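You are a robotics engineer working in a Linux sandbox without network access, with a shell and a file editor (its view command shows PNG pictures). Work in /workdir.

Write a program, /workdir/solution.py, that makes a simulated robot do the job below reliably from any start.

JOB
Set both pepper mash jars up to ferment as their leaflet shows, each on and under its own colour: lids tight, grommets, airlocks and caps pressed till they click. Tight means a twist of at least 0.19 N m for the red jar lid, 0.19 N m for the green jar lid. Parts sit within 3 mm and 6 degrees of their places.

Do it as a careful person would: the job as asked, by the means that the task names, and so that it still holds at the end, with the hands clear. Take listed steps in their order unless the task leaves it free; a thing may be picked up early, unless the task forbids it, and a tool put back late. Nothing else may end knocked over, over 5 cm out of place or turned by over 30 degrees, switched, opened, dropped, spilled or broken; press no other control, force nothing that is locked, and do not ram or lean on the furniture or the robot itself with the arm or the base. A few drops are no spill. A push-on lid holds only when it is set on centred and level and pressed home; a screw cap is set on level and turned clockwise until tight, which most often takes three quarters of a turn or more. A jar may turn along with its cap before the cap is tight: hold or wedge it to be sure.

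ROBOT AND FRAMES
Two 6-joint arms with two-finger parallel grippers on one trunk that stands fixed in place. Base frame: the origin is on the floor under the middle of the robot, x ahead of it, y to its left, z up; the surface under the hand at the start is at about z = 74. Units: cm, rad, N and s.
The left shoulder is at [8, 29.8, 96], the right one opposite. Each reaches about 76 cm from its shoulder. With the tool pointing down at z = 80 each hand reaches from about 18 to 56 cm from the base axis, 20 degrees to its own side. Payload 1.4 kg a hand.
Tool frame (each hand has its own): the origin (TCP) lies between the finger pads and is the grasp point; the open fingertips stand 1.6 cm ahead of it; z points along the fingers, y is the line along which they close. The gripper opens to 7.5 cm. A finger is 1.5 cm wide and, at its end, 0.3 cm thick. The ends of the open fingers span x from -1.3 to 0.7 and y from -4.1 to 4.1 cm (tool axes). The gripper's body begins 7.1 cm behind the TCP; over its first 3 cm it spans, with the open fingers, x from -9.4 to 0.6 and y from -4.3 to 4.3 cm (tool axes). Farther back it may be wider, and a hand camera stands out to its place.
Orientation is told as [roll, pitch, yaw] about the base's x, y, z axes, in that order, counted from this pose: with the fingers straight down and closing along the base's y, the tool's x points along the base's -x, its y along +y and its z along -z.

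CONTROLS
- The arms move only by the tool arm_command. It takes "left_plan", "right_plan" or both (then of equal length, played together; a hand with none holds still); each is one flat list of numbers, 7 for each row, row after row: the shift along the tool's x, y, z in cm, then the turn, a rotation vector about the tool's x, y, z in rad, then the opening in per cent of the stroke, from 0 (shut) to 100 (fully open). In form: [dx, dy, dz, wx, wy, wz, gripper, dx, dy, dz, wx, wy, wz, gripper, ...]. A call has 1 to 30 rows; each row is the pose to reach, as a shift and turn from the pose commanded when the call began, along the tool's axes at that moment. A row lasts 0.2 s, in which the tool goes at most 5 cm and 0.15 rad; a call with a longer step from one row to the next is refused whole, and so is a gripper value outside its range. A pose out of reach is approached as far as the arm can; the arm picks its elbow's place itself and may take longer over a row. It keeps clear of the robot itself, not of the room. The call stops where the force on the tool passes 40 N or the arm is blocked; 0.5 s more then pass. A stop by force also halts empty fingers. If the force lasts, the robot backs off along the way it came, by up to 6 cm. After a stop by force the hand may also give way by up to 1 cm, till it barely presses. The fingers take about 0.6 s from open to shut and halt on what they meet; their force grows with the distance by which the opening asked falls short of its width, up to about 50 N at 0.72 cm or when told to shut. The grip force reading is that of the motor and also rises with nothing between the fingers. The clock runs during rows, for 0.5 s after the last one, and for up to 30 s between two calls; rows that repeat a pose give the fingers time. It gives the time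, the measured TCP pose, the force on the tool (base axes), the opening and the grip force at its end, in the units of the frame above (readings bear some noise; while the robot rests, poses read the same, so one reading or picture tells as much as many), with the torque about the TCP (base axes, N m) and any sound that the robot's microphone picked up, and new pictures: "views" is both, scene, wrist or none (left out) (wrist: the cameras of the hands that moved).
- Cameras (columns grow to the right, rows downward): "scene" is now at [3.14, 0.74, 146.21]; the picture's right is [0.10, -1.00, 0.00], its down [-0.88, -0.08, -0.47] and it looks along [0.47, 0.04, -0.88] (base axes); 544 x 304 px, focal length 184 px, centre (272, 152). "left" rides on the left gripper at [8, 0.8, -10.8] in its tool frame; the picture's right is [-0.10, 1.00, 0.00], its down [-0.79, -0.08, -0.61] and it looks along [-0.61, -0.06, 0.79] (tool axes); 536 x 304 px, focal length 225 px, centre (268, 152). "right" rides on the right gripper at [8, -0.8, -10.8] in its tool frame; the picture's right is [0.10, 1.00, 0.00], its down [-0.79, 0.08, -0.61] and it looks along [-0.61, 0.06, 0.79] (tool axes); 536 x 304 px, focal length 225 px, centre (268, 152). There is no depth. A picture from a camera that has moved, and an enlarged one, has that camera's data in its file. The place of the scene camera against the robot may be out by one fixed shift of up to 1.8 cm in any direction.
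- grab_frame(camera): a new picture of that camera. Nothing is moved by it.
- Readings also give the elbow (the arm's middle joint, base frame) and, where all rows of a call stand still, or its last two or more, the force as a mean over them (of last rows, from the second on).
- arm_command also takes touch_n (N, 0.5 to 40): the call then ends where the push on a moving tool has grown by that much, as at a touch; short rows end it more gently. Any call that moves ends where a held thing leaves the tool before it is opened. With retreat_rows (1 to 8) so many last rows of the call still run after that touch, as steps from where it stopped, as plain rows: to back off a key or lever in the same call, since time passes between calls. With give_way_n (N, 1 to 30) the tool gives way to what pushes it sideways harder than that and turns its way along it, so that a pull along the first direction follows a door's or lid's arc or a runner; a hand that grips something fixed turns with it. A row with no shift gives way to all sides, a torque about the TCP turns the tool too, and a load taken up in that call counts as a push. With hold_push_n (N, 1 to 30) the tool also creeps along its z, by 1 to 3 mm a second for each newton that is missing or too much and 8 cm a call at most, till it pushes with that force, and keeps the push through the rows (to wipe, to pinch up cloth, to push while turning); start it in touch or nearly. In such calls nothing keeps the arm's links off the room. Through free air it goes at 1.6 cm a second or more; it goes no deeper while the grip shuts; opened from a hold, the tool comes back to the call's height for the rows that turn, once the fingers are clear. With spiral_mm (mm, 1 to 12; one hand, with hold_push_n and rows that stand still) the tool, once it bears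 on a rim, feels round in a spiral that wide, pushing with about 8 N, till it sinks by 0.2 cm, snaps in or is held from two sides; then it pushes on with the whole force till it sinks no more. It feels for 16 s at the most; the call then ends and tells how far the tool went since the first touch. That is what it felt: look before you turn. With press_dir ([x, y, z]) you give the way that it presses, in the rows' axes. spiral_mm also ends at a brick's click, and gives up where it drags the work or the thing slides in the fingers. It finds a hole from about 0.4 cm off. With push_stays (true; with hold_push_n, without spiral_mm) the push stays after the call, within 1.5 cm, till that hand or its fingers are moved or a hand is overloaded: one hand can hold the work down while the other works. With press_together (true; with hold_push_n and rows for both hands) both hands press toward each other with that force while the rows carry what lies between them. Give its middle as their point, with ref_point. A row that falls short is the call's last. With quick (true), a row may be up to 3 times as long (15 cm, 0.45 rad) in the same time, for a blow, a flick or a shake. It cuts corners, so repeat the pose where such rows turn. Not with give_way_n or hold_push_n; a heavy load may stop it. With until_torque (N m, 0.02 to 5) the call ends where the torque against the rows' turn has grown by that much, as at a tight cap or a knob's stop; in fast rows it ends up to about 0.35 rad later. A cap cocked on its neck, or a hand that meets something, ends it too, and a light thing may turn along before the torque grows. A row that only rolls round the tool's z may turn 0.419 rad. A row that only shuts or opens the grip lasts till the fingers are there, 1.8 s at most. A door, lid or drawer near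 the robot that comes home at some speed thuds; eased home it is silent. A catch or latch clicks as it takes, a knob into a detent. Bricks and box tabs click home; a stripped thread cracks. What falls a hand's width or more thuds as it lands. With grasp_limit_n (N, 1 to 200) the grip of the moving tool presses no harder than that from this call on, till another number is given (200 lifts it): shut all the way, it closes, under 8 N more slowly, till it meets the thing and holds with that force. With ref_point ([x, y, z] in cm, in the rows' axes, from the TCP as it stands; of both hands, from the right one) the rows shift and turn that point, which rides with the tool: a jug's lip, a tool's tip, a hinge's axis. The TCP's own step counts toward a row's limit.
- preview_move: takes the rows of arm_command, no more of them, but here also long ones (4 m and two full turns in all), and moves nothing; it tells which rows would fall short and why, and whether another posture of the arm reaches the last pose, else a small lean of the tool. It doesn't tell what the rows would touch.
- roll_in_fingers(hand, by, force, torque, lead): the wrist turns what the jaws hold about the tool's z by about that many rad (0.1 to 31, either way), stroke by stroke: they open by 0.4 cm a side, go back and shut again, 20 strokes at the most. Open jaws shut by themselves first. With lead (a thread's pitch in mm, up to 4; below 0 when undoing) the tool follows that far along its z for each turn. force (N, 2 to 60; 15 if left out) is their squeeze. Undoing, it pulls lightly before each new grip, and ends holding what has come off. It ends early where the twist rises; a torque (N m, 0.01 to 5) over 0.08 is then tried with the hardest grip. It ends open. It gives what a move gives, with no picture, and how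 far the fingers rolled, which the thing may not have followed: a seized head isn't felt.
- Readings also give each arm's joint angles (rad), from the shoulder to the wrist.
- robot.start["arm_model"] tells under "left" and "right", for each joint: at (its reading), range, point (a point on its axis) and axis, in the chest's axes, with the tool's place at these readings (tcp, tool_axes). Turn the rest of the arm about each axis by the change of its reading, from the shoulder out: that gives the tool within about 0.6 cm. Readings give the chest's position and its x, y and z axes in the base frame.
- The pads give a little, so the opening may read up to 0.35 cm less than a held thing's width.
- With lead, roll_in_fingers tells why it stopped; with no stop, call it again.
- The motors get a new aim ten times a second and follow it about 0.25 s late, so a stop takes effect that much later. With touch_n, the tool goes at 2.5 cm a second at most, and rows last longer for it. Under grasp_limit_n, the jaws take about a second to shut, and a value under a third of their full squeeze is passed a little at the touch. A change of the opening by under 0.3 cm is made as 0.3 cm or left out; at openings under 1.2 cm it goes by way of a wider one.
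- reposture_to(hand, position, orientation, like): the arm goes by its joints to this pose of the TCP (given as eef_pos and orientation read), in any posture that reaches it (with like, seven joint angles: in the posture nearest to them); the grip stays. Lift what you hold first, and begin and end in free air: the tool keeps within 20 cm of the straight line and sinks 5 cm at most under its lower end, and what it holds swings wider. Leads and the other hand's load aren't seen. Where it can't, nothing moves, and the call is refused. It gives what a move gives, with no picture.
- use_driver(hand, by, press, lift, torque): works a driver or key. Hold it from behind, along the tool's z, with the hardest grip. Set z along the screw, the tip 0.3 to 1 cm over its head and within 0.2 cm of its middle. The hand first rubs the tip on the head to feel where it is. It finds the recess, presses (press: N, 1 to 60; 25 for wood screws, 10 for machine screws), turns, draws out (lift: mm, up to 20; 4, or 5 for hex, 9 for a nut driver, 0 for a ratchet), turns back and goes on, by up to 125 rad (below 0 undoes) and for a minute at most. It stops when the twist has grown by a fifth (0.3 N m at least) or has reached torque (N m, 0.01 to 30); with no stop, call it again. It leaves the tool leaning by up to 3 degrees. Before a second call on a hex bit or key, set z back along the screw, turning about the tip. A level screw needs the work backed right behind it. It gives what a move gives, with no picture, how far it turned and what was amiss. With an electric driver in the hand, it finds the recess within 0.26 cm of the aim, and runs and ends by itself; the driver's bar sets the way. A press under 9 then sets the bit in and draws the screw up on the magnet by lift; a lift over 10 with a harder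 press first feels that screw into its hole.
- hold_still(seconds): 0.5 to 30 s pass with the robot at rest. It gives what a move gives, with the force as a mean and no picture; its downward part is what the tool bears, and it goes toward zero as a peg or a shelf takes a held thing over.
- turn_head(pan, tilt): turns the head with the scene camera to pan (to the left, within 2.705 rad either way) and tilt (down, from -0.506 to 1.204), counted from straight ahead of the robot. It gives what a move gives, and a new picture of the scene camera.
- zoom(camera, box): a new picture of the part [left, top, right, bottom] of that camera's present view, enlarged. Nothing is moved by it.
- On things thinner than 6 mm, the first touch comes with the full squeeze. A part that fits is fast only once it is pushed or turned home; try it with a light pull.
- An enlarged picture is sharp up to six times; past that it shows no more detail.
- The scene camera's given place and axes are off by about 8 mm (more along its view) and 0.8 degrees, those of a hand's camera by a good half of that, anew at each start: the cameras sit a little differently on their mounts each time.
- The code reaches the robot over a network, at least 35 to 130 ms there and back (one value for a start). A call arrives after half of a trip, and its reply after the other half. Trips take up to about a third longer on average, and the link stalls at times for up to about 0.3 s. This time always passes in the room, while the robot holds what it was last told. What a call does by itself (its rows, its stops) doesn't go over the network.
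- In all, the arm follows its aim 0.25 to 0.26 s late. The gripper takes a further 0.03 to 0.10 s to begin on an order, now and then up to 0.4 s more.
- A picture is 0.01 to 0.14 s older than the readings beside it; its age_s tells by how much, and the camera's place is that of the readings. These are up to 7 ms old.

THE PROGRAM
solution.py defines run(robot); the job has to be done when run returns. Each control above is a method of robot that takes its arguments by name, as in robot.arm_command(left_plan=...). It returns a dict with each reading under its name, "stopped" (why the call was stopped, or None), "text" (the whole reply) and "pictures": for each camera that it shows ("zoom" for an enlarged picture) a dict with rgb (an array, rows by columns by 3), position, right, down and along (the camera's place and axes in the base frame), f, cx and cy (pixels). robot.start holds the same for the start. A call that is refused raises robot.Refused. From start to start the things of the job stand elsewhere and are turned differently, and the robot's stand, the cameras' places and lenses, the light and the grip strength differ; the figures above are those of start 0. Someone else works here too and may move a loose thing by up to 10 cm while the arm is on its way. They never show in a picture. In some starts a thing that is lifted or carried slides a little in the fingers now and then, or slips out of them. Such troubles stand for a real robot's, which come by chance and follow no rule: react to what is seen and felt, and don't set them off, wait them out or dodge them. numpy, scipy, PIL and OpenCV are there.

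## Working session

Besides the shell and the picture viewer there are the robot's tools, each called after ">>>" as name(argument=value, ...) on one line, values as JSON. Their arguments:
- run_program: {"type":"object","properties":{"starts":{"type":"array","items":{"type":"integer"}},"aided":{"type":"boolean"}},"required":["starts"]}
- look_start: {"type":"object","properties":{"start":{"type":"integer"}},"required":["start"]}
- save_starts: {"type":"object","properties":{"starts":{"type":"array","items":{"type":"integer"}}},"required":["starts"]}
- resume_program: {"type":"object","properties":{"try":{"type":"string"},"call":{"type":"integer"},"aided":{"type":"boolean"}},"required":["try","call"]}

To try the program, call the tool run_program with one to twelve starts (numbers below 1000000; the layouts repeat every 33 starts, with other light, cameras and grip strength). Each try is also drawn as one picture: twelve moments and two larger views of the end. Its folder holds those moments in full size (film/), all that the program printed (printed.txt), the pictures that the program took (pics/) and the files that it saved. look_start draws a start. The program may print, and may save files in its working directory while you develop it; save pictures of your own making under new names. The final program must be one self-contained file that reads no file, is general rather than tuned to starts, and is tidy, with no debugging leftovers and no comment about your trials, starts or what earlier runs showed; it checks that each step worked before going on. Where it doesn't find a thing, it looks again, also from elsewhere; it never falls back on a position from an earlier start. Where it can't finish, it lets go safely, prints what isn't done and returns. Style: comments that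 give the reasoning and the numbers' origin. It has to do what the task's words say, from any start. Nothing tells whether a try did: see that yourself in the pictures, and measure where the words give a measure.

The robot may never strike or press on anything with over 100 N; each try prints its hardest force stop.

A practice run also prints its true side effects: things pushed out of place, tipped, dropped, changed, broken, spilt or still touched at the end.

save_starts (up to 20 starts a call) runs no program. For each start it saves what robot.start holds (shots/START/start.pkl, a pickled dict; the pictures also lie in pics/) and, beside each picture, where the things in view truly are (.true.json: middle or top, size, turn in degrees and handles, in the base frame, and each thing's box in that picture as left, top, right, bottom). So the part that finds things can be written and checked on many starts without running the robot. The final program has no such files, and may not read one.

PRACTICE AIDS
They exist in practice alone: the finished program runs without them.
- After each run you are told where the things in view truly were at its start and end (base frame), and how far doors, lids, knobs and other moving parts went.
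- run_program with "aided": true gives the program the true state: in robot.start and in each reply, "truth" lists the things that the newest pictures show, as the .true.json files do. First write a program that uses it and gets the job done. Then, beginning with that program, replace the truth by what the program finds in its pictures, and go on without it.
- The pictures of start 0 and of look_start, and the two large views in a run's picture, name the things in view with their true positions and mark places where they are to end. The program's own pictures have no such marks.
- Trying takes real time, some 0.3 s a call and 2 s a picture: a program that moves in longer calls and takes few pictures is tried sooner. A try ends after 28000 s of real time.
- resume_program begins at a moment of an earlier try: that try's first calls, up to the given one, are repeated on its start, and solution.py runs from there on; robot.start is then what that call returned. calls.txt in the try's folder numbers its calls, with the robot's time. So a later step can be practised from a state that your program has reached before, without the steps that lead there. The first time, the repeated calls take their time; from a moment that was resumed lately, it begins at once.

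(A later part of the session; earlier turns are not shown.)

```bash
cd /workdir; cat src/e_vision.py src/f_survey.py
```

```text
# ---------------------------------------------------------------------------
# Fitting known shapes to pictures by their edges
# ---------------------------------------------------------------------------

def camera_pose(picture):
    axes = np.c_[picture["right"], picture["down"], picture["along"]]
    return frame(Rotation.from_matrix(axes).as_matrix(), picture["position"])


class View:
    """A picture and its camera, whose pose is the filter's and not the one that is told."""

    def __init__(self, picture, camera, covers=()):
        self.rgb, self.camera, self.f = picture["rgb"], camera, float(picture["f"])
        self.centre = np.array([picture["cx"], picture["cy"]]) - 0.5  # of pixel middles
        self.height, self.width = self.rgb.shape[:2]
        self.smooth = cv2.GaussianBlur(self.rgb.astype(np.float32), (0, 0), 0.8)
        self.covered = np.zeros((self.height, self.width), np.uint8)  # by the robot itself
        for corners in covers:
            pixels = np.clip(self.project(corners), -20000, 20000).astype(np.int32)
            cv2.fillConvexPoly(self.covered, cv2.convexHull(pixels), 1)

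    @property
    def eye(self):
        return self.camera.pose[:3, 3]

    def project(self, points):
        local = carry(inverse(self.camera.pose), points)
        return self.centre + self.f * local[..., :2] / np.maximum(local[..., 2:], 0.5)

    def depth(self, points):
        pose = self.camera.pose
        return (np.asarray(points) - pose[:3, 3]) @ pose[:3, 2]

    def scale(self, thing):
        """Pixels to a cm at the thing."""
        return self.f / max(self.depth(thing.middle), 3.0)

    def inside(self, pixels, border=2):
        return ((pixels > border) & (pixels < (self.width - 1 - border, self.height - 1 - border))).all(-1)

    def sample(self, pixels, image=None):
        pixels = np.asarray(pixels, np.float32)
        return cv2.remap(self.smooth if image is None else image, pixels[..., 0], pixels[..., 1],
                         cv2.INTER_LINEAR, borderMode=cv2.BORDER_REPLICATE)

    def on_plane(self, pixels, height):
        """Where the rays of the pixels meet a level plane."""
        pixels = np.asarray(pixels, float)
        rays = np.concatenate([(pixels - self.centre) / self.f, np.ones(pixels.shape[:-1] + (1,))], -1)
        rays = rays @ self.camera.pose[:3, :3].T
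        return self.eye + rays * (height - self.eye[2]) / np.minimum(rays[..., 2:], -1e-3)


def outline(shape, eye, step):
    """Points on the shape's edges about step apart, and their tangents; all in its own frame."""
    points, tangents = [], []
    lines = list(shape.lines)
    for radius, z in shape.rings:
        count = int(np.clip(2 * np.pi * radius / step, 10, 90))
        a = np.arange(count) * 2 * np.pi / count
        points.append(np.c_[radius * np.cos(a), radius * np.sin(a), np.full(count, z)])
        tangents.append(np.c_[-np.sin(a), np.cos(a), np.zeros(count)])
    away = np.hypot(eye[0], eye[1])
    for radius, z0, z1 in shape.barrels:
        if away > 1.2 * radius:
            for a in np.arctan2(eye[1], eye[0]) + np.array([-1, 1]) * np.arccos(radius / away):
                lines.append(np.array([(radius * np.cos(a), radius * np.sin(a), z) for z in (z0, z1)]))
    for a, b in lines:
        count = int(np.clip(np.linalg.norm(b - a) / step, 1, 40))
        points.append(a + (b - a) * ((np.arange(count) + 0.5) / count)[:, None])
        tangents.append(np.tile(unit(b - a), (count, 1)))
    return np.concatenate(points), np.concatenate(tangents)


def hidden(points, eye, thing):
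    """Which of the points the thing hides from the eye."""
    skin = 0.03  # solids are shrunk by this, so that they don't hide their own edges
    back = inverse(thing.pose)
    p = carry(back, points)
    d = carry(back, eye) - p
    d = np.where(np.abs(d) < 1e-9, 1e-9, d)
    result = np.zeros(len(p), bool)
    drums, boxes = thing.shape.opaque
    for low, high in boxes:
        a, b = (low + skin - p) / d, (high - skin - p) / d
        result |= np.maximum(np.minimum(a, b).max(1), 0) < np.minimum(np.maximum(a, b).min(1), 1)
    flat = d[:, 0] ** 2 + d[:, 1] ** 2
    nearest = -(p[:, 0] * d[:, 0] + p[:, 1] * d[:, 1]) / flat
    miss = p[:, 0] ** 2 + p[:, 1] ** 2 - nearest ** 2 * flat
    for radius, z0, z1 in drums:
        half = np.sqrt(np.maximum((radius - skin) ** 2 - miss, 0) / flat)
        a, b = (z0 + skin - p[:, 2]) / d[:, 2], (z1 - skin - p[:, 2]) / d[:, 2]
        result |= (np.maximum(np.maximum(np.minimum(a, b), nearest - half), 0)
                   < np.minimum(np.minimum(np.maximum(a, b), nearest + half), 1))
    return result


def visible_edges(view, thing, others, step, border=2):
    """Points on the edges of the thing that the view shows (own frame), and their tangents."""
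    eye, pose, middle = view.eye, thing.pose, thing.middle
    depth = view.depth(middle)
    reach = view.f * thing.shape.size / max(depth - thing.shape.size, 1.0)
    if depth < 3 or not view.inside(view.project(middle), border - reach):
        return np.zeros((0, 3)), np.zeros((0, 3))
    local, tangents = outline(thing.shape, carry(inverse(pose), eye), step)
    points = carry(pose, local)
    pixels = view.project(points)
    keep = view.inside(pixels, border) & (view.depth(points) > 2) & ~hidden(points, eye, thing)
    if "finger" not in thing.kind:
        keep &= view.sample(pixels[None], view.covered)[0] == 0
    sight = unit(middle - eye)
    for other in others:
        offset = other.middle - eye
        near = np.linalg.norm(offset - (offset @ sight) * sight) < other.shape.size + thing.shape.size
        if other is not thing and near:
            keep &= ~hidden(points, eye, other)
    return local[keep], tangents[keep]


def across(view, pose, local, tangents):
    """Edge points in the base frame, their pixels, and the edges' unit normals in the picture."""
    points = carry(pose, local)
    pixels = view.project(points)
    along = unit(view.project(carry(pose, local + 0.01 * tangents)) - pixels)
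    return points, pixels, np.c_[-along[:, 1], along[:, 0]]


def contrast(step, level):
    """Strength of a colour step. A change of hue counts more than one of brightness,
    which shadows make as well; dividing by the level evens out the light."""
    bright = (step * unit(level + 4.0)).sum(-1)
    hue = np.maximum((step ** 2).sum(-1) - bright ** 2, 0)
    return np.sqrt(bright ** 2 + 6.0 * hue) / (np.linalg.norm(level, axis=-1) + 25.0)


def find_edges(view, pixels, normals, window):
    """For each point the offset of the best edge within about window pixels, and a weight."""
    stride = max(0.5, window / 8)
    reach = int(np.ceil(1.5 * window / stride))
    offsets = np.arange(-reach - 1, reach + 2) * stride
    line = pixels[:, None] + offsets[:, None] * normals[:, None]
    sideways = 1.5 * max(stride, 1.0) * np.c_[normals[:, 1], -normals[:, 0]][:, None]
    colours = sum(view.sample(line + s * sideways) for s in (-1, 0, 1)) / 3
    strength = contrast((colours[:, 2:] - colours[:, :-2]) / min(stride, 1.0),
                        (colours[:, 2:] + colours[:, :-2]) / 2)
    offsets, before, here, after = offsets[2:-2], strength[:, :-2], strength[:, 1:-1], strength[:, 2:]
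    peaks = np.where((here >= before) & (here > after), here, 0)
    best = np.argmax(np.sqrt(peaks) * np.exp(-0.5 * (offsets / window) ** 2), 1)
    rows = np.arange(len(best))
    a, b, c, peak = before[rows, best], here[rows, best], after[rows, best], peaks[rows, best]
    found = offsets[best] + stride * np.clip(0.5 * (a - c) / np.minimum(a - 2 * b + c, -1e-9), -1, 1)
    return found, peak ** 2 / (peak ** 2 + 0.06 ** 2)  # grain alone gives about 0.02


def edge_field(view, grid, shrink):
    """For a grid of pixels, shrink apart: (cos 2a, sin 2a) of each edge normal a, 0 off edges."""
    taps = [(0, 0)] if shrink < 1.3 else 0.4 * shrink * np.array([(-1, -1), (-1, 1), (1, -1), (1, 1)])
    image = sum(view.sample(grid + tap) for tap in taps) / len(taps)
    dx, dy = (cv2.Sobel(image, cv2.CV_32F, *order, scale=0.25) for order in ((1, 0), (0, 1)))
    xx, yy, diagonal = (contrast(step, image) ** 2 for step in (dx, dy, dx + dy))
    field = np.dstack([xx - yy, diagonal - xx - yy]) / (xx + yy + 0.06 ** 2)[..., None]
    return cv2.GaussianBlur((field * view.inside(grid, 0)[..., None]).astype(np.float32), (0, 0), 0.8)


def search(view, thing, others, reach, poses=None, patches=()):
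    """Slides the thing's outline over the picture, by up to reach cm, for each of the poses.

    Gives the best share of matching edges, its pose and its shift in pixels. A patch is a map
    of how well the pixels suit one of the thing's colours, the points that have this colour,
    and the share of the score that is left if they don't show it.
    """
    start, per_cm = thing.local, view.scale(thing)
    best = (0.0, thing.pose, np.zeros(2))
    shrink = max(1.0, per_cm * thing.shape.size / 70, per_cm / 11)
    slide = int(np.ceil(reach * per_cm / shrink))
    templates = []
    for pose in [thing.pose] if poses is None else poses:
        thing.pose = pose
        local, tangents = visible_edges(view, thing, others, 2.5 * shrink / per_cm)
        if len(local) >= 10:
            templates.append((pose,) + across(view, pose, local, tangents)[1:])
    thing.local = start
    if not templates:
        return best
    everywhere = np.concatenate([pixels for _, pixels, _ in templates])
    middle = (everywhere.min(0) + everywhere.max(0)) / 2
    half = int(np.abs(everywhere - middle).max() / shrink) + 1
    grid = middle + shrink * np.stack(np.meshgrid(*[np.arange(-half - slide, half + slide + 1)] * 2), -1)
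    field = edge_field(view, grid, shrink)
    patches = [(view.sample(grid, likeness), points, rest) for likeness, points, rest in patches]
    far = np.hypot(*np.meshgrid(*[np.arange(-slide, slide + 1)] * 2)) / slide
    for pose, pixels, normals in templates:
        columns, rows = np.rint((pixels - middle) / shrink).astype(int).T + half
        stamp = np.zeros((2 * half + 1, 2 * half + 1, 2), np.float32)
        doubled = np.c_[normals[:, 0] ** 2 - normals[:, 1] ** 2, 2 * normals[:, 0] * normals[:, 1]]
        np.add.at(stamp, (rows, columns), doubled / len(pixels))
        score = cv2.matchTemplate(field, stamp, cv2.TM_CCORR) - 0.05 * far ** 2
        for likeness, points, rest in patches:
            spots = np.clip(np.rint((view.project(carry(pose, points)) - middle) / shrink).astype(int) + half, 0, 2 * half)
            fill = sum(likeness[y:y + len(score), x:x + len(score)] for x, y in spots) / len(spots)
            score *= np.minimum(rest + fill / 0.35, 1)
        row, column = np.unravel_index(np.argmax(score), score.shape)
        if score[row, column] > best[0]:
            best = (float(score[row, column]), pose, shrink * (np.array([column, row]) - slide))
    return best


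def edge_slopes(view, thing, points, normals):
    """How many pixels edge points move along their normals for a step of the filter's state."""
    pose = view.camera.pose
    local = carry(inverse(pose), points)
    depth = local[:, 2:]
    pull = view.f / depth * np.c_[normals, -(normals * local[:, :2]).sum(1, keepdims=True) / depth] @ pose[:3, :3].T
    return np.c_[pull, np.cross(points, pull)] @ (thing.slopes() - view.camera.slopes())


MATCH = 0.25  # share of matching edges from which a search counts as a find; bare table gives 0.1


def fit(views, things, scenery):
    """Corrects the belief by pictures that were taken from one place.

    Gives for each thing in view the share of its edges that were met, 0 if it isn't there.
    """
    met, sights = {}, {}
    for thing in things:
        counts = [len(visible_edges(view, thing, scenery, 0.3)[0]) for view in views]
        view = views[np.argmax([count * view.f ** 0.4 for count, view in zip(counts, views)])]
        local, tangents = visible_edges(view, thing, scenery, max(0.12, 4.0 / view.scale(thing)))
        if len(local) >= 10 and view.scale(thing) * thing.shape.size > 6:
            met[thing] = 0.0
            reach = np.clip(0.3 + 3.5 * thing.doubt(view.camera), 0.5, 4.0)
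            score, _, slide = search(view, thing, scenery, reach)
            if score > MATCH:
                sights[thing] = (view, local, tangents, across(view, thing.pose, local, tangents)[1] + slide, reach)

    def rounds():
        # First the finds of the search are brought to agree, then each edge is looked for,
        # ever more narrowly. Neighbouring points err alike, so a thing counts as 20 at most.
        for rough, width in [(True, 1.0), (True, 0.4), (True, 0.15)] + [(False, w) for w in (0.25, 0.15, 0.1, 0.06, 0.05)]:
            parts = []
            for thing, (view, local, tangents, searched, reach) in sights.items():
                per_cm = view.scale(thing)
                points, pixels, normals = across(view, thing.pose, local, tangents)
                if rough:
                    window = 2 * max(width * reach, 0.3) * per_cm
                    found, weight, noise = ((searched - pixels) * normals).sum(1), np.ones(len(local)), 0.3 * per_cm
                else:
                    window = max(width * per_cm, 1.2)
                    found, weight = find_edges(view, pixels, normals, window)
                    noise = max(0.45, 0.35 * window)
                    met[thing] = float(np.mean(weight * (np.abs(found) < max(1.0, 0.05 * per_cm))))
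                parts.append((edge_slopes(view, thing, points, normals), found,
                              weight / noise ** 2 / max(1.0, len(local) / 20), np.full(len(local), 0.6 * window)))
            yield [np.concatenate(column) for column in zip(*parts)]

    if sights:
        views[0].camera.belief.absorb(rounds())
    return met


# ---------------------------------------------------------------------------
# Finding the table and the things on it
# ---------------------------------------------------------------------------

# Tints as log(red / green) and log(blue / green) less those of the bare table, which takes out
# the light and the camera's cast, and how far a pixel may differ. Measured in scene pictures.
TINTS = {
    "leaflet": (0.13, -0.13, 0.07), "stand": (0.42, -0.5, 0.15), "rack": (0.38, -0.5, 0.13),
    "weight": (-0.01, -0.11, 0.05), "bell": (0.1, -0.08, 0.05), "stem": (0.12, -0.09, 0.05),
    "red jar": (0.56, -0.13, 0.24), "green jar": (-0.05, -0.42, 0.2),
    "red airlock": (0.9, -0.21, 0.35), "green airlock": (-0.38, -0.52, 0.27),
    "red": (1.25, -0.22, 0.25), "green": (-0.64, -0.72, 0.18),
}
# Where a thing shows a tint that isn't simply that of its core: the main tint comes first.
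# The labels tell the stand's ends apart, and the white stem those of an airlock.
PATCHES = {
    "jar": [(None, block(0, 0, 2.0, 2.0, 1.0, 5.2))],
    "airlock": [(None, block(0, 0, 0.8, 0.8, 2.8, 6.2)), ("stem", block(0, 0, 0.1, 0.1, 0.3, 1.1))],
    "stand": [(None, block(0, POCKET_Y, 10.5, 3.0, 1.0, 1.0)), ("red", block(-POCKET_X, -4.8, 3.2, 0.1, 1.0, 1.0)),
              ("green", block(POCKET_X, -4.8, 3.2, 0.1, 1.0, 1.0))],
}
FOUND = 0.3  # the least score of a search that knew nothing of the thing's place


def stitch(tiles):
    """One picture from enlarged parts of one view."""
    cx, cy = max(tile["cx"] for tile in tiles), max(tile["cy"] for tile in tiles)
    corners = np.rint([(cy - tile["cy"], cx - tile["cx"]) for tile in tiles]).astype(int)
    height, width = tiles[0]["rgb"].shape[:2]
    rgb = np.zeros((*(corners.max(0) + (height, width)), 3), np.uint8)
    for (top, left), tile in zip(corners, tiles):
        rgb[top:top + height, left:left + width] = tile["rgb"]
    return dict(tiles[0], rgb=rgb, cx=cx, cy=cy)


def level_grid(low, high, step):
    return np.stack(np.meshgrid(np.arange(low[0], high[0], step), np.arange(low[1], high[1], step),
                                [TABLE_Z], indexing="ij"), -1)[:, :, 0]


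def tints(view, low, high):
    """Each pixel's tint against the table, which fills most of the rectangle."""
    logs = np.log(view.smooth + 4)
    tint = logs[..., [0, 2]] - logs[..., [1, 1]]
    pixels = view.project(level_grid(low, high, 0.5))
    shown = view.inside(pixels) & (view.sample(pixels, view.covered) == 0)
    return tint - np.median(view.sample(pixels, tint)[shown], 0) if shown.any() else tint


def table_extent(view):
    """The low and the high corner of the table top: the patch of one tint ahead of the robot."""
    grid = level_grid((10, -60), (115, 75), 0.25)
    pixels = view.project(grid)
    tint = view.sample(pixels, tints(view, (35, -15), (62, 35)))
    alike = (tint[..., 1] - tint[..., 0] > -0.11) & view.inside(pixels) & (np.abs(tint) < 0.2).all(-1)
    alike = cv2.morphologyEx(alike.astype(np.uint8), cv2.MORPH_OPEN, np.ones((5, 5)))
    _, labels, sizes, _ = cv2.connectedComponentsWithStats(alike)
    top = labels == 1 + np.argmax(sizes[1:, cv2.CC_STAT_AREA])
    rows, columns = (np.flatnonzero(top.sum(axis) > 12) for axis in (1, 0))
    return grid[rows[0], columns[0], :2], grid[rows[-1], columns[-1], :2]


def silhouette(view, thing, grow=0):
    mask = np.zeros((view.height, view.width), np.uint8)
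    if view.depth(thing.middle) > thing.shape.size:
        pixels = np.clip(view.project(carry(thing.pose, thing.shape.skin())), -20000, 20000)
        cv2.fillConvexPoly(mask, cv2.convexHull(pixels.astype(np.int32)), 1)
    return cv2.dilate(mask, np.ones((2 * grow + 1, 2 * grow + 1))) > 0


def resting_poses(kind):
    """The ways in which a thing stands or lies at the start, its middle over the origin."""
    shape = SHAPES[kind]
    yaws = {"stand": np.arange(0, 360, 3), "leaflet": np.arange(-30, 31, 1.5), "rack": np.arange(0, 90, 10),
            "jar": np.arange(0, 90, 7.5), "airlock": np.arange(0, 360, 10)}.get(kind, [0])
    tilt = {"leaflet": np.radians(30), "airlock": np.pi / 2}.get(kind, 0.0)
    poses = frame(turn(2, np.radians(yaws)) @ turn(1, tilt))
    poses[:, :3, 3] = -poses[:, :3, :3] @ shape.middle
    poses[:, 2, 3] = TABLE_Z - (shape.skin() @ poses[0, 2, :3]).min()
    return poses


def seeds(patches, grid, thing):
    """Places for the thing's middle, from a map of how well the table's colours suit it."""
    if thing.kind == "leaflet":
        # It has the tint of the walls, so it is told by the two corners of its foot.
        white = cv2.morphologyEx((patches > 0.3).astype(np.uint8), cv2.MORPH_CLOSE, np.ones((5, 5)))
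        white = cv2.morphologyEx(white[12:-12, 12:-12], cv2.MORPH_OPEN, np.ones((3, 21)))
        _, labels, sizes, _ = cv2.connectedComponentsWithStats(white)
        if len(sizes) > 1:
            points = grid[12:-12, 12:-12][labels == 1 + np.argmax(sizes[1:, cv2.CC_STAT_AREA]), :2]
            a, b = (points[np.argmin(points @ (1, s * 0.5))] for s in (1, -1))
            yield (a + b) / 2 + 7.9 * unit(b - a)[::-1] * (1, -1)
        return
    radius = 0.45 * thing.shape.size / 0.25
    blurred = cv2.GaussianBlur(patches, (0, 0), radius)
    # Strips of wall along the table's edges run on, while the patch of a thing ends.
    peaks = blurred - np.maximum(*(cv2.morphologyEx(blurred, cv2.MORPH_OPEN, np.ones(size)) for size in ((1, 121), (121, 1))))
    for _ in range(2 if thing.kind == "stand" else 10):
        row, column = np.unravel_index(np.argmax(peaks), peaks.shape)
        if peaks[row, column] > 0.05:
            cv2.circle(peaks, (int(column), int(row)), int(2 * radius), 0, -1)
            yield grid[row, column, :2]


def locate(view, tint, extent, thing, known, poses):
    """Looks all over the table for the thing. Gives the score and the pose of the best find."""
    core = thing.pivot + 0.5 * (np.array([thing.shape.low, thing.shape.high]) - thing.pivot)
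    patches = []
    for name, box in PATCHES.get(thing.kind, [(None, core)]):
        *wanted, tolerance = TINTS.get(name or thing.name) or TINTS[thing.colour]
        likeness = np.exp(-0.5 * ((tint - np.float32(wanted)) ** 2).sum(-1) / tolerance ** 2) * (view.covered == 0)
        patches.append((likeness, lattice(*box), 0.5 if name else 0.0))
    free = patches[0][0].copy()
    for other in known:
        free[silhouette(view, other, 2)] *= 0.5 if other.kind == "jar" and thing.kind != "airlock" else 0.0
    height = carry(poses[0], thing.pivot)[2]
    grid = level_grid(extent[0] - 1, extent[1] + 1, 0.25)
    if thing.kind != "leaflet":
        grid[..., 2] = height
    pixels = view.project(grid)
    best, start = (0.0, None), thing.local
    for seed in seeds(view.sample(pixels, free) * view.inside(pixels) * (view.depth(grid) > 3), grid, thing):
        for reach in (min(0.9 * thing.shape.size, 7.0), 1.5):  # once more, as the perspective has changed
            thing.pose = shift(*seed) @ poses[0]
            score, pose, slide = search(view, thing, known, reach, shift(*seed) @ poses, patches)
            seed = view.on_plane(view.project(carry(pose, thing.pivot)) + slide, height)[:2]
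            thing.pose = shift(*seed - carry(pose, thing.pivot)[:2]) @ pose
            if score < 0.5 * max(best[0], FOUND):
                break
        points = carry(thing.pose, lattice(*core))
        if score > best[0] and all(other.shape.distance(carry(inverse(other.pose), points)).min() > 0 for other in known):
            best = (score, thing.pose)
    thing.local = start
    return best
```

```bash
cd /workdir; cat src/g_hand.py src/h_bench.py
```

```text
# ---------------------------------------------------------------------------
# A hand: where it truly is, and how to move it in spite of its soft joints
# ---------------------------------------------------------------------------

# From the readings while stepping in free air and while pressing on the table: a joint is a
# spring (N m/rad) with friction (N m), which grows by a share of the torque that it bears.
STIFFNESS = np.array([80.0, 80.0, 80.0, 10.0, 10.0, 10.0])
FRICTION = np.array([0.28, 0.26, 0.28, 0.06, 0.055, 0.055])
FRICTION_SHARE = np.array([0.085, 0.085, 0.085, 0.04, 0.085, 0.085])
PULSE_GAIN = np.array([0.4, 0.7, 0.3, 0.1, 0.4, 0.4])  # how much more than a small step its pulse must be
# From pictures of known things: the true angles differ from the read ones by fixed offsets,
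# by a slack that changes with the posture, by backlash at the base and by give at the wrist.
OFFSET, SLACK = np.radians([1.0, 1.7, 1.7, 1.7, 1.7, 2.0]), np.radians([0.1, 0.08, 0.1, 0.14, 0.14, 0.14])
BACKLASH, WRIST_GIVE = 0.003, 0.005
FULL_GAP = 7.5
# Rough weights: the link (see links()), how many joints carry it, its middle, and newtons.
WEIGHTS = [(0, 2, (0, 0, 13), 14.0), (1, 3, (0, 0, 12), 10.0), (2, 4, (0, 0, 4), 7.0), (4, 6, (-4.4, 0, -10.5), 11.0)]

# Slices through a finger: height along the tool, its two edges, and its thickness.
FINGER = np.array([(1.55, -0.3, 0.65, 0.3), (0.8, -1.1, 0.72, 0.42), (0.0, -1.9, 0.8, 0.5), (-1.0, -2.6, 0.9, 0.65),
                   (-2.0, -3.3, 1.0, 1.05), (-3.2, -4.1, 1.15, 1.5), (-4.6, -6.0, 1.3, 2.05), (-6.0, -8.5, 1.4, 2.5)])


def finger_points(gap, grow=0.0):
    """Points on both fingers in the tool's frame: finger, slice, point, coordinate."""
    return np.array([[[(x, s * (gap / 2 + y), z + grow) for x in (far - grow, (far + near) / 2, near + grow)
                       for y in (-grow, thick + grow)] for z, far, near, thick in FINGER] for s in (-1, 1)])


def own_weight(q, side):
    """The torques (N m) with which the joints hold the arm up."""
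    frames, screws, total = links(q, side), jacobian(q, side), 0.0
    for link, joints, middle, weight in WEIGHTS:
        lever = np.cross((frames[link] @ np.r_[middle, 1.0])[..., :3], UP)
        total = total + weight * (np.arange(6) < joints) * (screws[..., 2, :] + (lever[..., None] * screws[..., 3:, :]).sum(-2)) / 100
    return total


class Overload(Exception):
    """The hand met something that it should not have met."""


class Hand:
    def __init__(self, robot, belief, name):
        self.robot, self.belief, self.name, self.side = robot, belief, name, SIDE[name]
        self.error = np.zeros(12)  # offsets, then slack
        self.flank = 0.0  # the way the base joint last turned, -1 to 1
        self.held, self.load, self.opening = None, 0.0, FULL_GAP
        self.sounds = ""
        self.take(robot.start)
        self.aim = self.read
        belief.enrol(self, np.r_[OFFSET, SLACK])
        self.picture = robot.start["pictures"][name]
        mount = inverse(self.read) @ camera_pose(self.picture)
        self.camera = Node(belief, self, self.pose @ mount, spread(0.45, 0.45, 0.4, 0.4))
        self.fingers = [Thing(self, kind, None, self.pose @ shift(y=side * FULL_GAP / 2), np.zeros(6))
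                        for kind, side in (("left finger", 1), ("right finger", -1))]

    def take(self, reply):
        """The joint angles are read more finely than the tool's orientation, and its position more finely still."""
        self.gap = reply[self.name + "_finger_gap"]
        self.force, self.moment = np.array(reply[self.name + "_contact_force"]), np.array(reply[self.name + "_moment"])
        q = np.delete(reply[self.name + "_joint angles"], 2)
        place = forward(q, self.side)[:3, 3]
        self.read_angles = q + 0.8 * np.linalg.pinv((about(place) @ jacobian(q, self.side))[:3], 0.1) @ (reply[self.name + "_eef_pos"] - place)
        self.read = forward(self.read_angles, self.side)
        self.nudge(np.zeros(12))

    def misreading(self, q, flank):
        """True less read joint angles."""
        sag = own_weight(q, self.side) * [0, 0, 0, -WRIST_GIVE, 0, 0]
        return self.error[:6] + self.error[6:] + sag - np.multiply.outer(flank, [BACKLASH, 0, 0, 0, 0, 0])

    def dead_band(self, q, effort=0.0):
        """How far each joint trails its aim."""
        return (FRICTION + FRICTION_SHARE * np.abs(own_weight(q, self.side) + effort)) / STIFFNESS

    def burden(self, q):
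        return torques(q, self.side, carry(self.held.local, self.held.pivot), self.load * UP) if self.load else 0.0

    def nudge(self, step):
        self.error += step
        self.angles = self.read_angles + self.misreading(self.read_angles, self.flank)
        self.pose = forward(self.angles, self.side)
        self.screws = jacobian(self.angles, self.side)

    def slopes(self):
        slopes = np.zeros((6, len(self.belief.covariance)))
        slopes[:, self.block] = np.c_[self.screws, self.screws]
        return slopes

    def reach(self, poses):
        """True joint angles for true poses, and how far the joints keep from their limits (rad)."""
        q, margin = solve(poses, self.side)
        read = q - self.error[:6]
        room = np.minimum(read - JOINT_LOW - [0, 0, 0.15, 0, 0, 0], JOINT_HIGH - read).min(-1)
        return q, np.where(q[..., 2] > ELBOW_STRAIGHT, room, margin - 0.2)

    def send(self, aims, **options):
        """Plays aims for the read joint angles, in as many rows as their steps need."""
        aims = np.clip(np.r_[[solve(self.aim, self.side)[0]], aims], JOINT_LOW + [0.01, 0.01, 0.08, 0.01, 0.01, 0.01], JOINT_HIGH - 0.01)
        poses = forward(aims, self.side)
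        steps = inverse(poses[:-1]) @ poses[1:]
        counts = np.maximum(np.linalg.norm(steps[:, :3, 3], axis=1) / 4.6, np.linalg.norm(rotvec(steps[:, :3, :3]), axis=1) / 0.135)
        poses = forward(np.concatenate([np.linspace(a, b, int(count) + 2)[1:]
                                        for a, b, count in zip(aims, aims[1:], counts)]), self.side)
        for part in np.array_split(poses, -(-len(poses) // 30)):
            rows = inverse(self.aim) @ part
            rows = np.c_[rows[:, :3, 3], rotvec(rows[:, :3, :3]), np.full(len(part), 100 * self.opening / FULL_GAP)]
            reply = self.robot.arm_command(**{self.name + "_plan": rows.ravel().tolist()}, **options)
            self.take(reply)
            self.sounds += str(reply.get("heard") or "")
            self.aim = part[-1]
            if reply["stopped"]:
                self.stay(reply)
                raise Overload(reply["stopped"])

    def stay(self, reply):
        """A stop leaves the robot with an aim that it doesn't tell, so it is given a known one."""
        self.aim = self.read
        try:
            self.take(self.robot.reposture_to(
                hand=self.name, position=self.aim[:3, 3].tolist(), like=list(reply[self.name + "_joint angles"]),
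                orientation=Rotation.from_matrix(self.aim[:3, :3] @ TOOL_DOWN).as_euler("xyz").tolist()))
        except self.robot.Refused:
            pass  # the unknown aim is less than a centimetre from here

    def move(self, aims, steps):
        """Plays the aims, and books what the steps of the joints do to their backlash and slack."""
        start = self.read_angles[0]
        try:
            self.send(aims)
        finally:
            for step in steps[:, 0] + (self.read_angles[0] - start - steps[:, 0].sum()) / len(steps):
                self.flank = np.clip(self.flank + step / BACKLASH, -1, 1)
            keep = 0.95 * np.exp(-np.abs(steps).sum(0).max() / 0.3)
            self.error[6:] *= keep
            self.belief.loosen(self, np.r_[np.full(6, 1e-4), SLACK * np.sqrt(1 - keep ** 2)], np.repeat([1.0, keep], 6))
            self.nudge(np.zeros(12))

    def follow(self, path, push=0.0, twist=0.0, at=(0.0, 0.0, 0.0)):
        """Goes through true joint angles, one set a row, leading each joint by its dead band.

        push (N, downwards, at a point of the tool) and twist (N m, clockwise) are what the hand
        is to exert meanwhile. Just aiming lower would also push sideways, by half as much.
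        """
        steps = np.diff(np.r_[[self.angles], path], axis=0)
        ways, flanks = [np.zeros(6)], [self.flank]
        for step in steps:
            ways.append(np.clip(ways[-1] + step / 0.002, -1, 1))
            flanks.append(np.clip(flanks[-1] + step[0] / 0.001, -1, 1))
        effort = torques(path, self.side, at, -np.multiply.outer(push, UP), -np.multiply.outer(twist, UP))
        effort += self.burden(path)
        leads = self.dead_band(path, effort) * ways[1:]
        self.move(path - self.misreading(path, np.array(flanks[1:])) + leads + effort / STIFFNESS, steps)

    def jog(self, step):
        """Moves some joints a little and rests all of them in the middle of their dead bands.

        A short pulse lands within 3 mrad; a slow ramp sticks and slips, and scatters twice as far.
        """
        burden = self.burden(self.angles)
        rest = self.read_angles + step + burden / STIFFNESS
        pulse = np.sign(step) * (self.dead_band(self.angles, burden) + 0.002) + np.clip(PULSE_GAIN * step, -0.01, 0.01)
        self.move(np.array([rest + pulse, rest]), step[None])

    def glide(self, *poses, speed=8.0):
        """Goes straight through the poses at so many cm/s, easing off at the end."""
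        path, start = [], self.pose
        for pose in poses:
            step = offset_from(pose, start, np.zeros(3))
            rows = int(np.ceil(max(np.linalg.norm(step[:3]), 15 * np.linalg.norm(step[3:])) / (0.2 * speed) + 0.01))
            share = np.arange(1, rows + 1) / rows
            if pose is poses[-1]:
                share = np.sin(np.arange(1, rows + 2) / (rows + 1) * np.pi / 2)
            path.append(between(start, pose, share))
            start = pose
        self.follow(solve(np.concatenate(path), self.side)[0])

    def shoulder_step(self, angles, point, height):
        """The step of the shoulder alone that takes a point of the tool to the height."""
        step = np.zeros(6)
        for _ in range(2):
            place = carry(forward(angles + step, self.side), point)
            step[1] += (height - place[2]) / (about(place) @ jacobian(angles + step, self.side))[2, 1]
        return step

    def take_aim(self, goal, point, over, within=0.05):
        """Hovers so that sink() will land a point of the tool where the goal has it.

        A move of all joints scatters by a millimetre, since the big ones stick and slip. So
        the wrist makes the last corrections, and then only the shoulder moves.
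        Tells whether the hand had to move.
        """
        height = carry(goal, point)[2]
        scale = np.r_[within, within, 0.01, np.radians([1.2, 1.2, 0.8])]
        for attempt in range(10):
            landing = self.angles + self.shoulder_step(self.angles, point, height)
            miss = offset_from(goal, forward(landing, self.side), point) / scale
            if max(np.hypot(*miss[:2]) / (1 + attempt / 10), *np.abs(miss[3:]) / (1 + attempt / 3)) < 1:
                break
            slopes = about(carry(goal, point)) @ jacobian(landing, self.side) / scale[:, None]
            step = np.linalg.lstsq(slopes, miss, rcond=None)[0]
            step[np.abs(step) < [0.012, 0, 0.014, 0, 0, 0]] = 0
            free = [1, 3, 4, 5]
            step[free] += np.linalg.lstsq(slopes[:, free], miss - slopes @ step, rcond=None)[0]
            step[np.abs(step) < [0, 9, 0, 0.0013, 0.0013, 0.005]] = 0
            if abs(carry(forward(self.angles + step, self.side), point)[2] - height - over) > 0.5 * over:
                step += self.shoulder_step(self.angles + step, point, height + over)
            self.jog(step)
        return attempt > 0

    def sink(self, point, height, within=0.08):
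        """Takes a point of the tool up or down to the height by the shoulder alone.

        Tells whether it got there; on what is in the way it presses with about 2 N.
        """
        for _ in range(6):
            before = carry(self.pose, point)[2]
            if abs(height - before) < within:
                return True
            way = np.clip(height - before, -0.9, 0.9)
            self.jog(self.shoulder_step(self.angles, point, before + way))
            if abs(way) > 0.3 and (carry(self.pose, point)[2] - before) / way < 0.25:
                break
        return False

    def grip(self, opening, force=None):
        self.opening = float(np.clip(opening, 0, FULL_GAP))
        self.send(solve(self.aim, self.side)[0][None], **({"grasp_limit_n": force} if force else {}))

    def view(self, picture):
        """A view through this hand's camera, with the fingers and the gripper's body masked."""
        fingers = finger_points(self.gap, 0.08 + 2 * self.camera.doubt(self))
        covers = [finger[part].reshape(-1, 3) for finger in fingers for part in (slice(0, 4), slice(3, 8))]
        covers.append(np.stack(np.meshgrid((-10, 1.6), (-6.5, 6.5), (-6.2, -7.5)), -1).reshape(-1, 3))
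        return View(picture, self.camera, [carry(self.pose, corners) for corners in covers])


# ---------------------------------------------------------------------------
# The bench: what stands where, how to look at it, and how to get about without touching it
# ---------------------------------------------------------------------------

# Balls that stand for an arm, by pictures of it: link (see links()), centre and radius.
BALLS = ([(0, (0, 0, z), 4.8) for z in (11, 17, 22)] + [(1, (0, 0, 0), 5.8)]
         + [(1, (-1, 0, z), 4.8) for z in (6, 11, 16, 21)] + [(2, (0, 0, 0), 4.6)]
         + [(2, (x, 0, WRIST_LINK), 3.8) for x in (0, -4, -7.5)]
         + [(4, (-HAND_CRANK, 0, z), 3.3) for z in (-11, -14)]
         + [(4, (x, y, -8.2), 1.9) for x in (-7.9, -4.4, -0.9) for y in (-3, 0, 3)]
         + [(4, (x, 0, -12.3), 1.2) for x in (1, 3.5, 6)] + [(4, (8.7, 0, -11.7), 2.4)])
RADII = np.array([radius for _, _, radius in BALLS])
FAR = 4.0  # distances are of no interest beyond this

PARTS = ([("leaflet", None), ("stand", None), ("rack", None), ("rack", None)]
         + [(kind, colour) for kind in ("lid", "cap", "jar", "grommet", "airlock") for colour in ("red", "green")]
         + [("weight", None), ("weight", None), ("bell", None), ("bell", None)])  # the surest finds first


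def balls(q, side):
    frames = links(q, side)
    return np.stack([(frames[link] @ np.r_[centre, 1.0])[..., :3] for link, centre, _ in BALLS], -2)


def parked(hand):
    """High and to the side, where an arm hides nothing from the scene camera."""
    return tool_pose((24, 32 * hand.side - 1, 113), 0.0, np.radians(38))


class Trouble(Exception):
    """A step went wrong in a way that calls for a new look at the table."""


class Bench:
    def __init__(self, robot):
        self.robot, self.belief = robot, Belief()
        self.hands = [Hand(robot, self.belief, name) for name in SIDE]
        # The scene camera's error along the table is booked on the table and all that is on it.
        self.table = Node(self.belief, None, np.eye(4), spread(0.9, 0.1, 0.05, 0.7))
        self.parts = [Thing(self.table, kind, colour, np.eye(4), np.zeros(6)) for kind, colour in PARTS]
        self.known = []
        self.random = np.random.default_rng(0)
        for hand in self.hands:
            fit([hand.view(robot.start["pictures"][hand.name])], hand.fingers, [])
            hand.glide(parked(hand), speed=15)
        picture = robot.turn_head(pan=0.13, tilt=0.98)["pictures"]["scene"]
        self.camera = Node(self.belief, self.table, camera_pose(picture), spread(0.01, 0.8, 0.7, 0.01))
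        self.overview = View(picture, self.camera)
        self.extent = table_extent(self.overview)
        self.furnish()
        self.survey()

    def furnish(self):
        """A wall runs along the table's left and far edges, and a fridge stands at its right."""
        (near, right), (far, left) = self.extent
        SHAPES["top"] = Shape(boxes=[np.array([(near, right, 0), (far, left, TABLE_Z)])])
        SHAPES["walls"] = Shape(boxes=np.array([[(-99, left + 0.5, 0), (199, 199, 199)], [(far, -199, 0), (199, 199, 199)],
                                                [(near - 6, -199, 0), (199, right - 2.5, 87)]]))
        SHAPES["plate"] = Shape(boxes=[np.array([(-30, -42, 80), (16, 42, 89)])])  # the arms stand on it
        self.top, self.walls, self.plate = (Thing(self.table, kind, None, self.table.pose, np.zeros(6))
                                            for kind in ("top", "walls", "plate"))

    def loose(self, part):
        return part.parent is self.table

    def stack(self, thing):
        """The thing, all that it stands on and, but for the stand, all that is fitted to these."""
        under = [thing] if self.loose(thing) else self.stack(thing.parent)
        return under + [part for part in self.known if part.parent is thing and (thing.kind != "stand")] + [thing]

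    def survey(self):
        """Checks all things in an enlarged scene picture and looks for those that are missing."""
        for hand in self.hands:
            self.travel(hand, parked(hand))
        low, high = self.extent
        pixels = self.overview.project(lattice(np.r_[low, TABLE_Z], np.r_[high, TABLE_Z + 9]))
        size = np.array([self.overview.width, self.overview.height])
        tile = size // 4
        counts = np.minimum(np.ceil(np.ptp(pixels, axis=0) / tile).astype(int), 4)
        corner = np.clip((pixels.min(0) + pixels.max(0) - counts * tile) // 2, 0, size - counts * tile).astype(int)
        view = View(stitch([self.robot.zoom(camera="scene", box=np.r_[at, at + tile].tolist())["pictures"]["zoom"]
                            for at in corner + tile * np.array(list(np.ndindex(*counts)))]), self.camera)
        first = not self.known
        for part in filter(self.loose, self.known):
            self.belief.loosen(part, spread(0.3, 0, 0, 3))
        for part, share in fit([view], self.known, self.known).items():
            if share < 0.3 and self.loose(part):
                self.known.remove(part)
        self.find(view)
        if first:
            self.extent = table_extent(view)
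            self.furnish()

    def find(self, view):
        tint, found = tints(view, *self.extent), []
        for part in self.parts:
            if part not in self.known:
                score, pose = locate(view, tint, self.extent, part, self.known, resting_poses(part.kind))
                if score > FOUND:
                    part.put(self.table, pose, spread(0.5, 0.1, 1.0, 3) if part.kind == "leaflet" else spread(0.5, 0.02, 0.2, 5))
                    self.known.append(part)
                    found.append(part)
        fit([view], found, self.known)

    def take_bearings(self, hand):
        """The first picture of a hand's camera may be 3 cm off, so it should show many things."""
        hand.opening = FULL_GAP
        self.travel(hand, tool_pose((30, 5 + 17 * hand.side, 96), -0.3 * hand.side, 0.15))
        picture = self.robot.grab_frame(camera=hand.name)["pictures"][hand.name]
        fit([hand.view(picture)], self.known + hand.fingers, self.known + [self.plate])

    def look(self, hand, *focus, wide=False):
        """Fits an enlarged picture round the things, and with wide the whole picture too."""
        told = hand.picture
        sketch = View(told, hand.camera)
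        pixels = sketch.project(np.concatenate([carry(thing.pose, thing.shape.skin()) for thing in focus]))
        size = np.array([sketch.width, sketch.height])
        border = sketch.scale(focus[0]) * (0.8 + 2 * focus[0].doubt(hand))
        box = np.rint(size * np.clip(((np.ptp(pixels, axis=0) + 2 * border) / size).max(), 0.2, 0.7))
        corner = np.clip((pixels.min(0) + pixels.max(0) - box) // 2, 0, size - box)
        pictures = [self.robot.zoom(camera=hand.name, box=np.r_[corner, corner + box].astype(int).tolist())["pictures"]["zoom"]]
        if wide:
            pictures.append(self.robot.grab_frame(camera=hand.name)["pictures"][hand.name])
        fingers = hand.fingers if hand.gap > 7.4 else []
        return fit([hand.view(picture) for picture in pictures], self.known + fingers, self.known + [self.plate])

    def clearance(self, hand, q, gap, spare=()):
        """For each set of joint angles the least distance between the arm and anything else.

        The fingers and what they hold may touch the things to spare.
        """
        tips = finger_points(gap).reshape(-1, 3)
        if hand.held:
            tips = np.r_[tips, carry(hand.held.local, hand.held.shape.skin())]
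        arm = balls(q, hand.side)
        points = np.concatenate([arm, carry(forward(q, hand.side), tips)], 1)
        radii = np.r_[RADII, np.zeros(len(tips))]
        other, = (other for other in self.hands if other is not hand)
        theirs = np.r_[balls(other.angles, other.side), [other.pose[:3, 3] - 2 * other.pose[:3, 2]]]
        apart = cdist(arm.reshape(-1, 3), theirs) - np.r_[RADII, 6.0]
        least = np.minimum((apart.min(1).reshape(len(q), -1) - RADII).min(1) - 1.5, FAR)
        for thing in self.known + [self.top, self.walls, self.plate]:
            if thing is not hand.held:
                count = len(RADII) if thing in spare else len(radii)
                rows, columns = np.nonzero(cdist(points[:, :count].reshape(-1, 3), [thing.middle]).reshape(len(q), -1)
                                           < radii[:count] + thing.shape.size + FAR)
                distance = thing.shape.distance(carry(inverse(thing.pose), points[rows, columns])) - radii[columns]
                np.minimum.at(least, rows, distance)
        return least

    def detours(self, hand, start, goal):
        """Ways to the goal as lists of poses: straight, up and over, and then by chance."""
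        yield [goal]
        shoulder = YAW_AXIS * [1, hand.side, 1]

        def moved(pose, height, back):
            towards = unit((shoulder - pose[:3, 3]) * [1, 1, 0])
            return frame(p=back * towards + max(height - pose[2, 3], 0) * UP) @ pose

        for height in range(80, 110, 4):
            for leave, arrive in ((0, 0), (0, 7), (7, 0), (7, 7), (15, 15)):
                yield [moved(start, height, leave), moved(goal, height, arrive), goal]
        lean = np.arccos(np.clip(-start[2, 2], -1, 1))
        for _ in range(300):
            bearing, radius = self.random.uniform(-1.2, 0.4) * hand.side, self.random.uniform(22, 50)
            point = shoulder + (radius * np.cos(bearing), radius * np.sin(bearing), self.random.uniform(-10, 14))
            via = tool_pose(point, bearing + self.random.uniform(-0.4, 0.4), lean if hand.load else self.random.uniform(0.2, 1.0))
            height, back = self.random.uniform(76, 98), self.random.uniform(0, 8)
            yield [moved(start, height, back), via, moved(goal, height, back), goal]

    def travel(self, hand, goal, spare=()):
        """Goes to the goal with room to spare, and the slower the less room there is."""
        start = hand.pose
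        if np.linalg.norm(offset_from(goal, start, np.zeros(3)) * [1, 1, 1, 22, 22, 22]) < 1.2:
            return
        gap = max(hand.gap, hand.opening)
        ends, limits = hand.reach(np.array([start, goal]))
        room_at_ends = self.clearance(hand, ends, gap, spare)
        if limits[1] < 0 or room_at_ends[1] < -0.2:
            raise Trouble(f"no room for the {hand.name} hand")
        for wish in (2.5, 1.2):
            for corners in self.detours(hand, start, goal):
                legs = [np.linalg.norm(offset_from(b, a, np.zeros(3)) * [1, 1, 1, 22, 22, 22]) for a, b in zip([start] + corners, corners)]
                poses = np.concatenate([between(a, b, np.linspace(0, 1, int(leg) + 2)[1:])
                                        for a, b, leg in zip([start] + corners, corners, legs)])
                q, margin = hand.reach(poses)
                if margin.min() < min(0.06, limits.min() - 0.01):
                    continue
                way = np.concatenate([sum(legs[:i]) + np.linspace(0, leg, int(leg) + 2)[1:] for i, leg in enumerate(legs)])
                room = self.clearance(hand, q, gap, spare)
                needed = np.minimum(room_at_ends[0] + 0.12 * way, room_at_ends[1] + 0.12 * (way[-1] - way)) - 0.25
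                if (room > np.minimum(needed, wish)).all():
                    to_corner = np.abs(way[:, None] - np.cumsum([0] + legs)).min(1)
                    speed = np.minimum(np.minimum(5 + 5 * np.maximum(room, 0), 5 + 3 * to_corner), 14 if hand.load else 21)
                    clock = np.cumsum(np.diff(np.r_[0, way]) / speed)
                    ticks = np.linspace(0, clock[-1], int(clock[-1] / 0.2) + 2)[1:]
                    q = np.r_[[hand.angles], q]
                    return hand.follow(np.stack([np.interp(ticks, np.r_[0, clock], angle) for angle in q.T], 1))
        raise Trouble(f"no free way for the {hand.name} hand")
```

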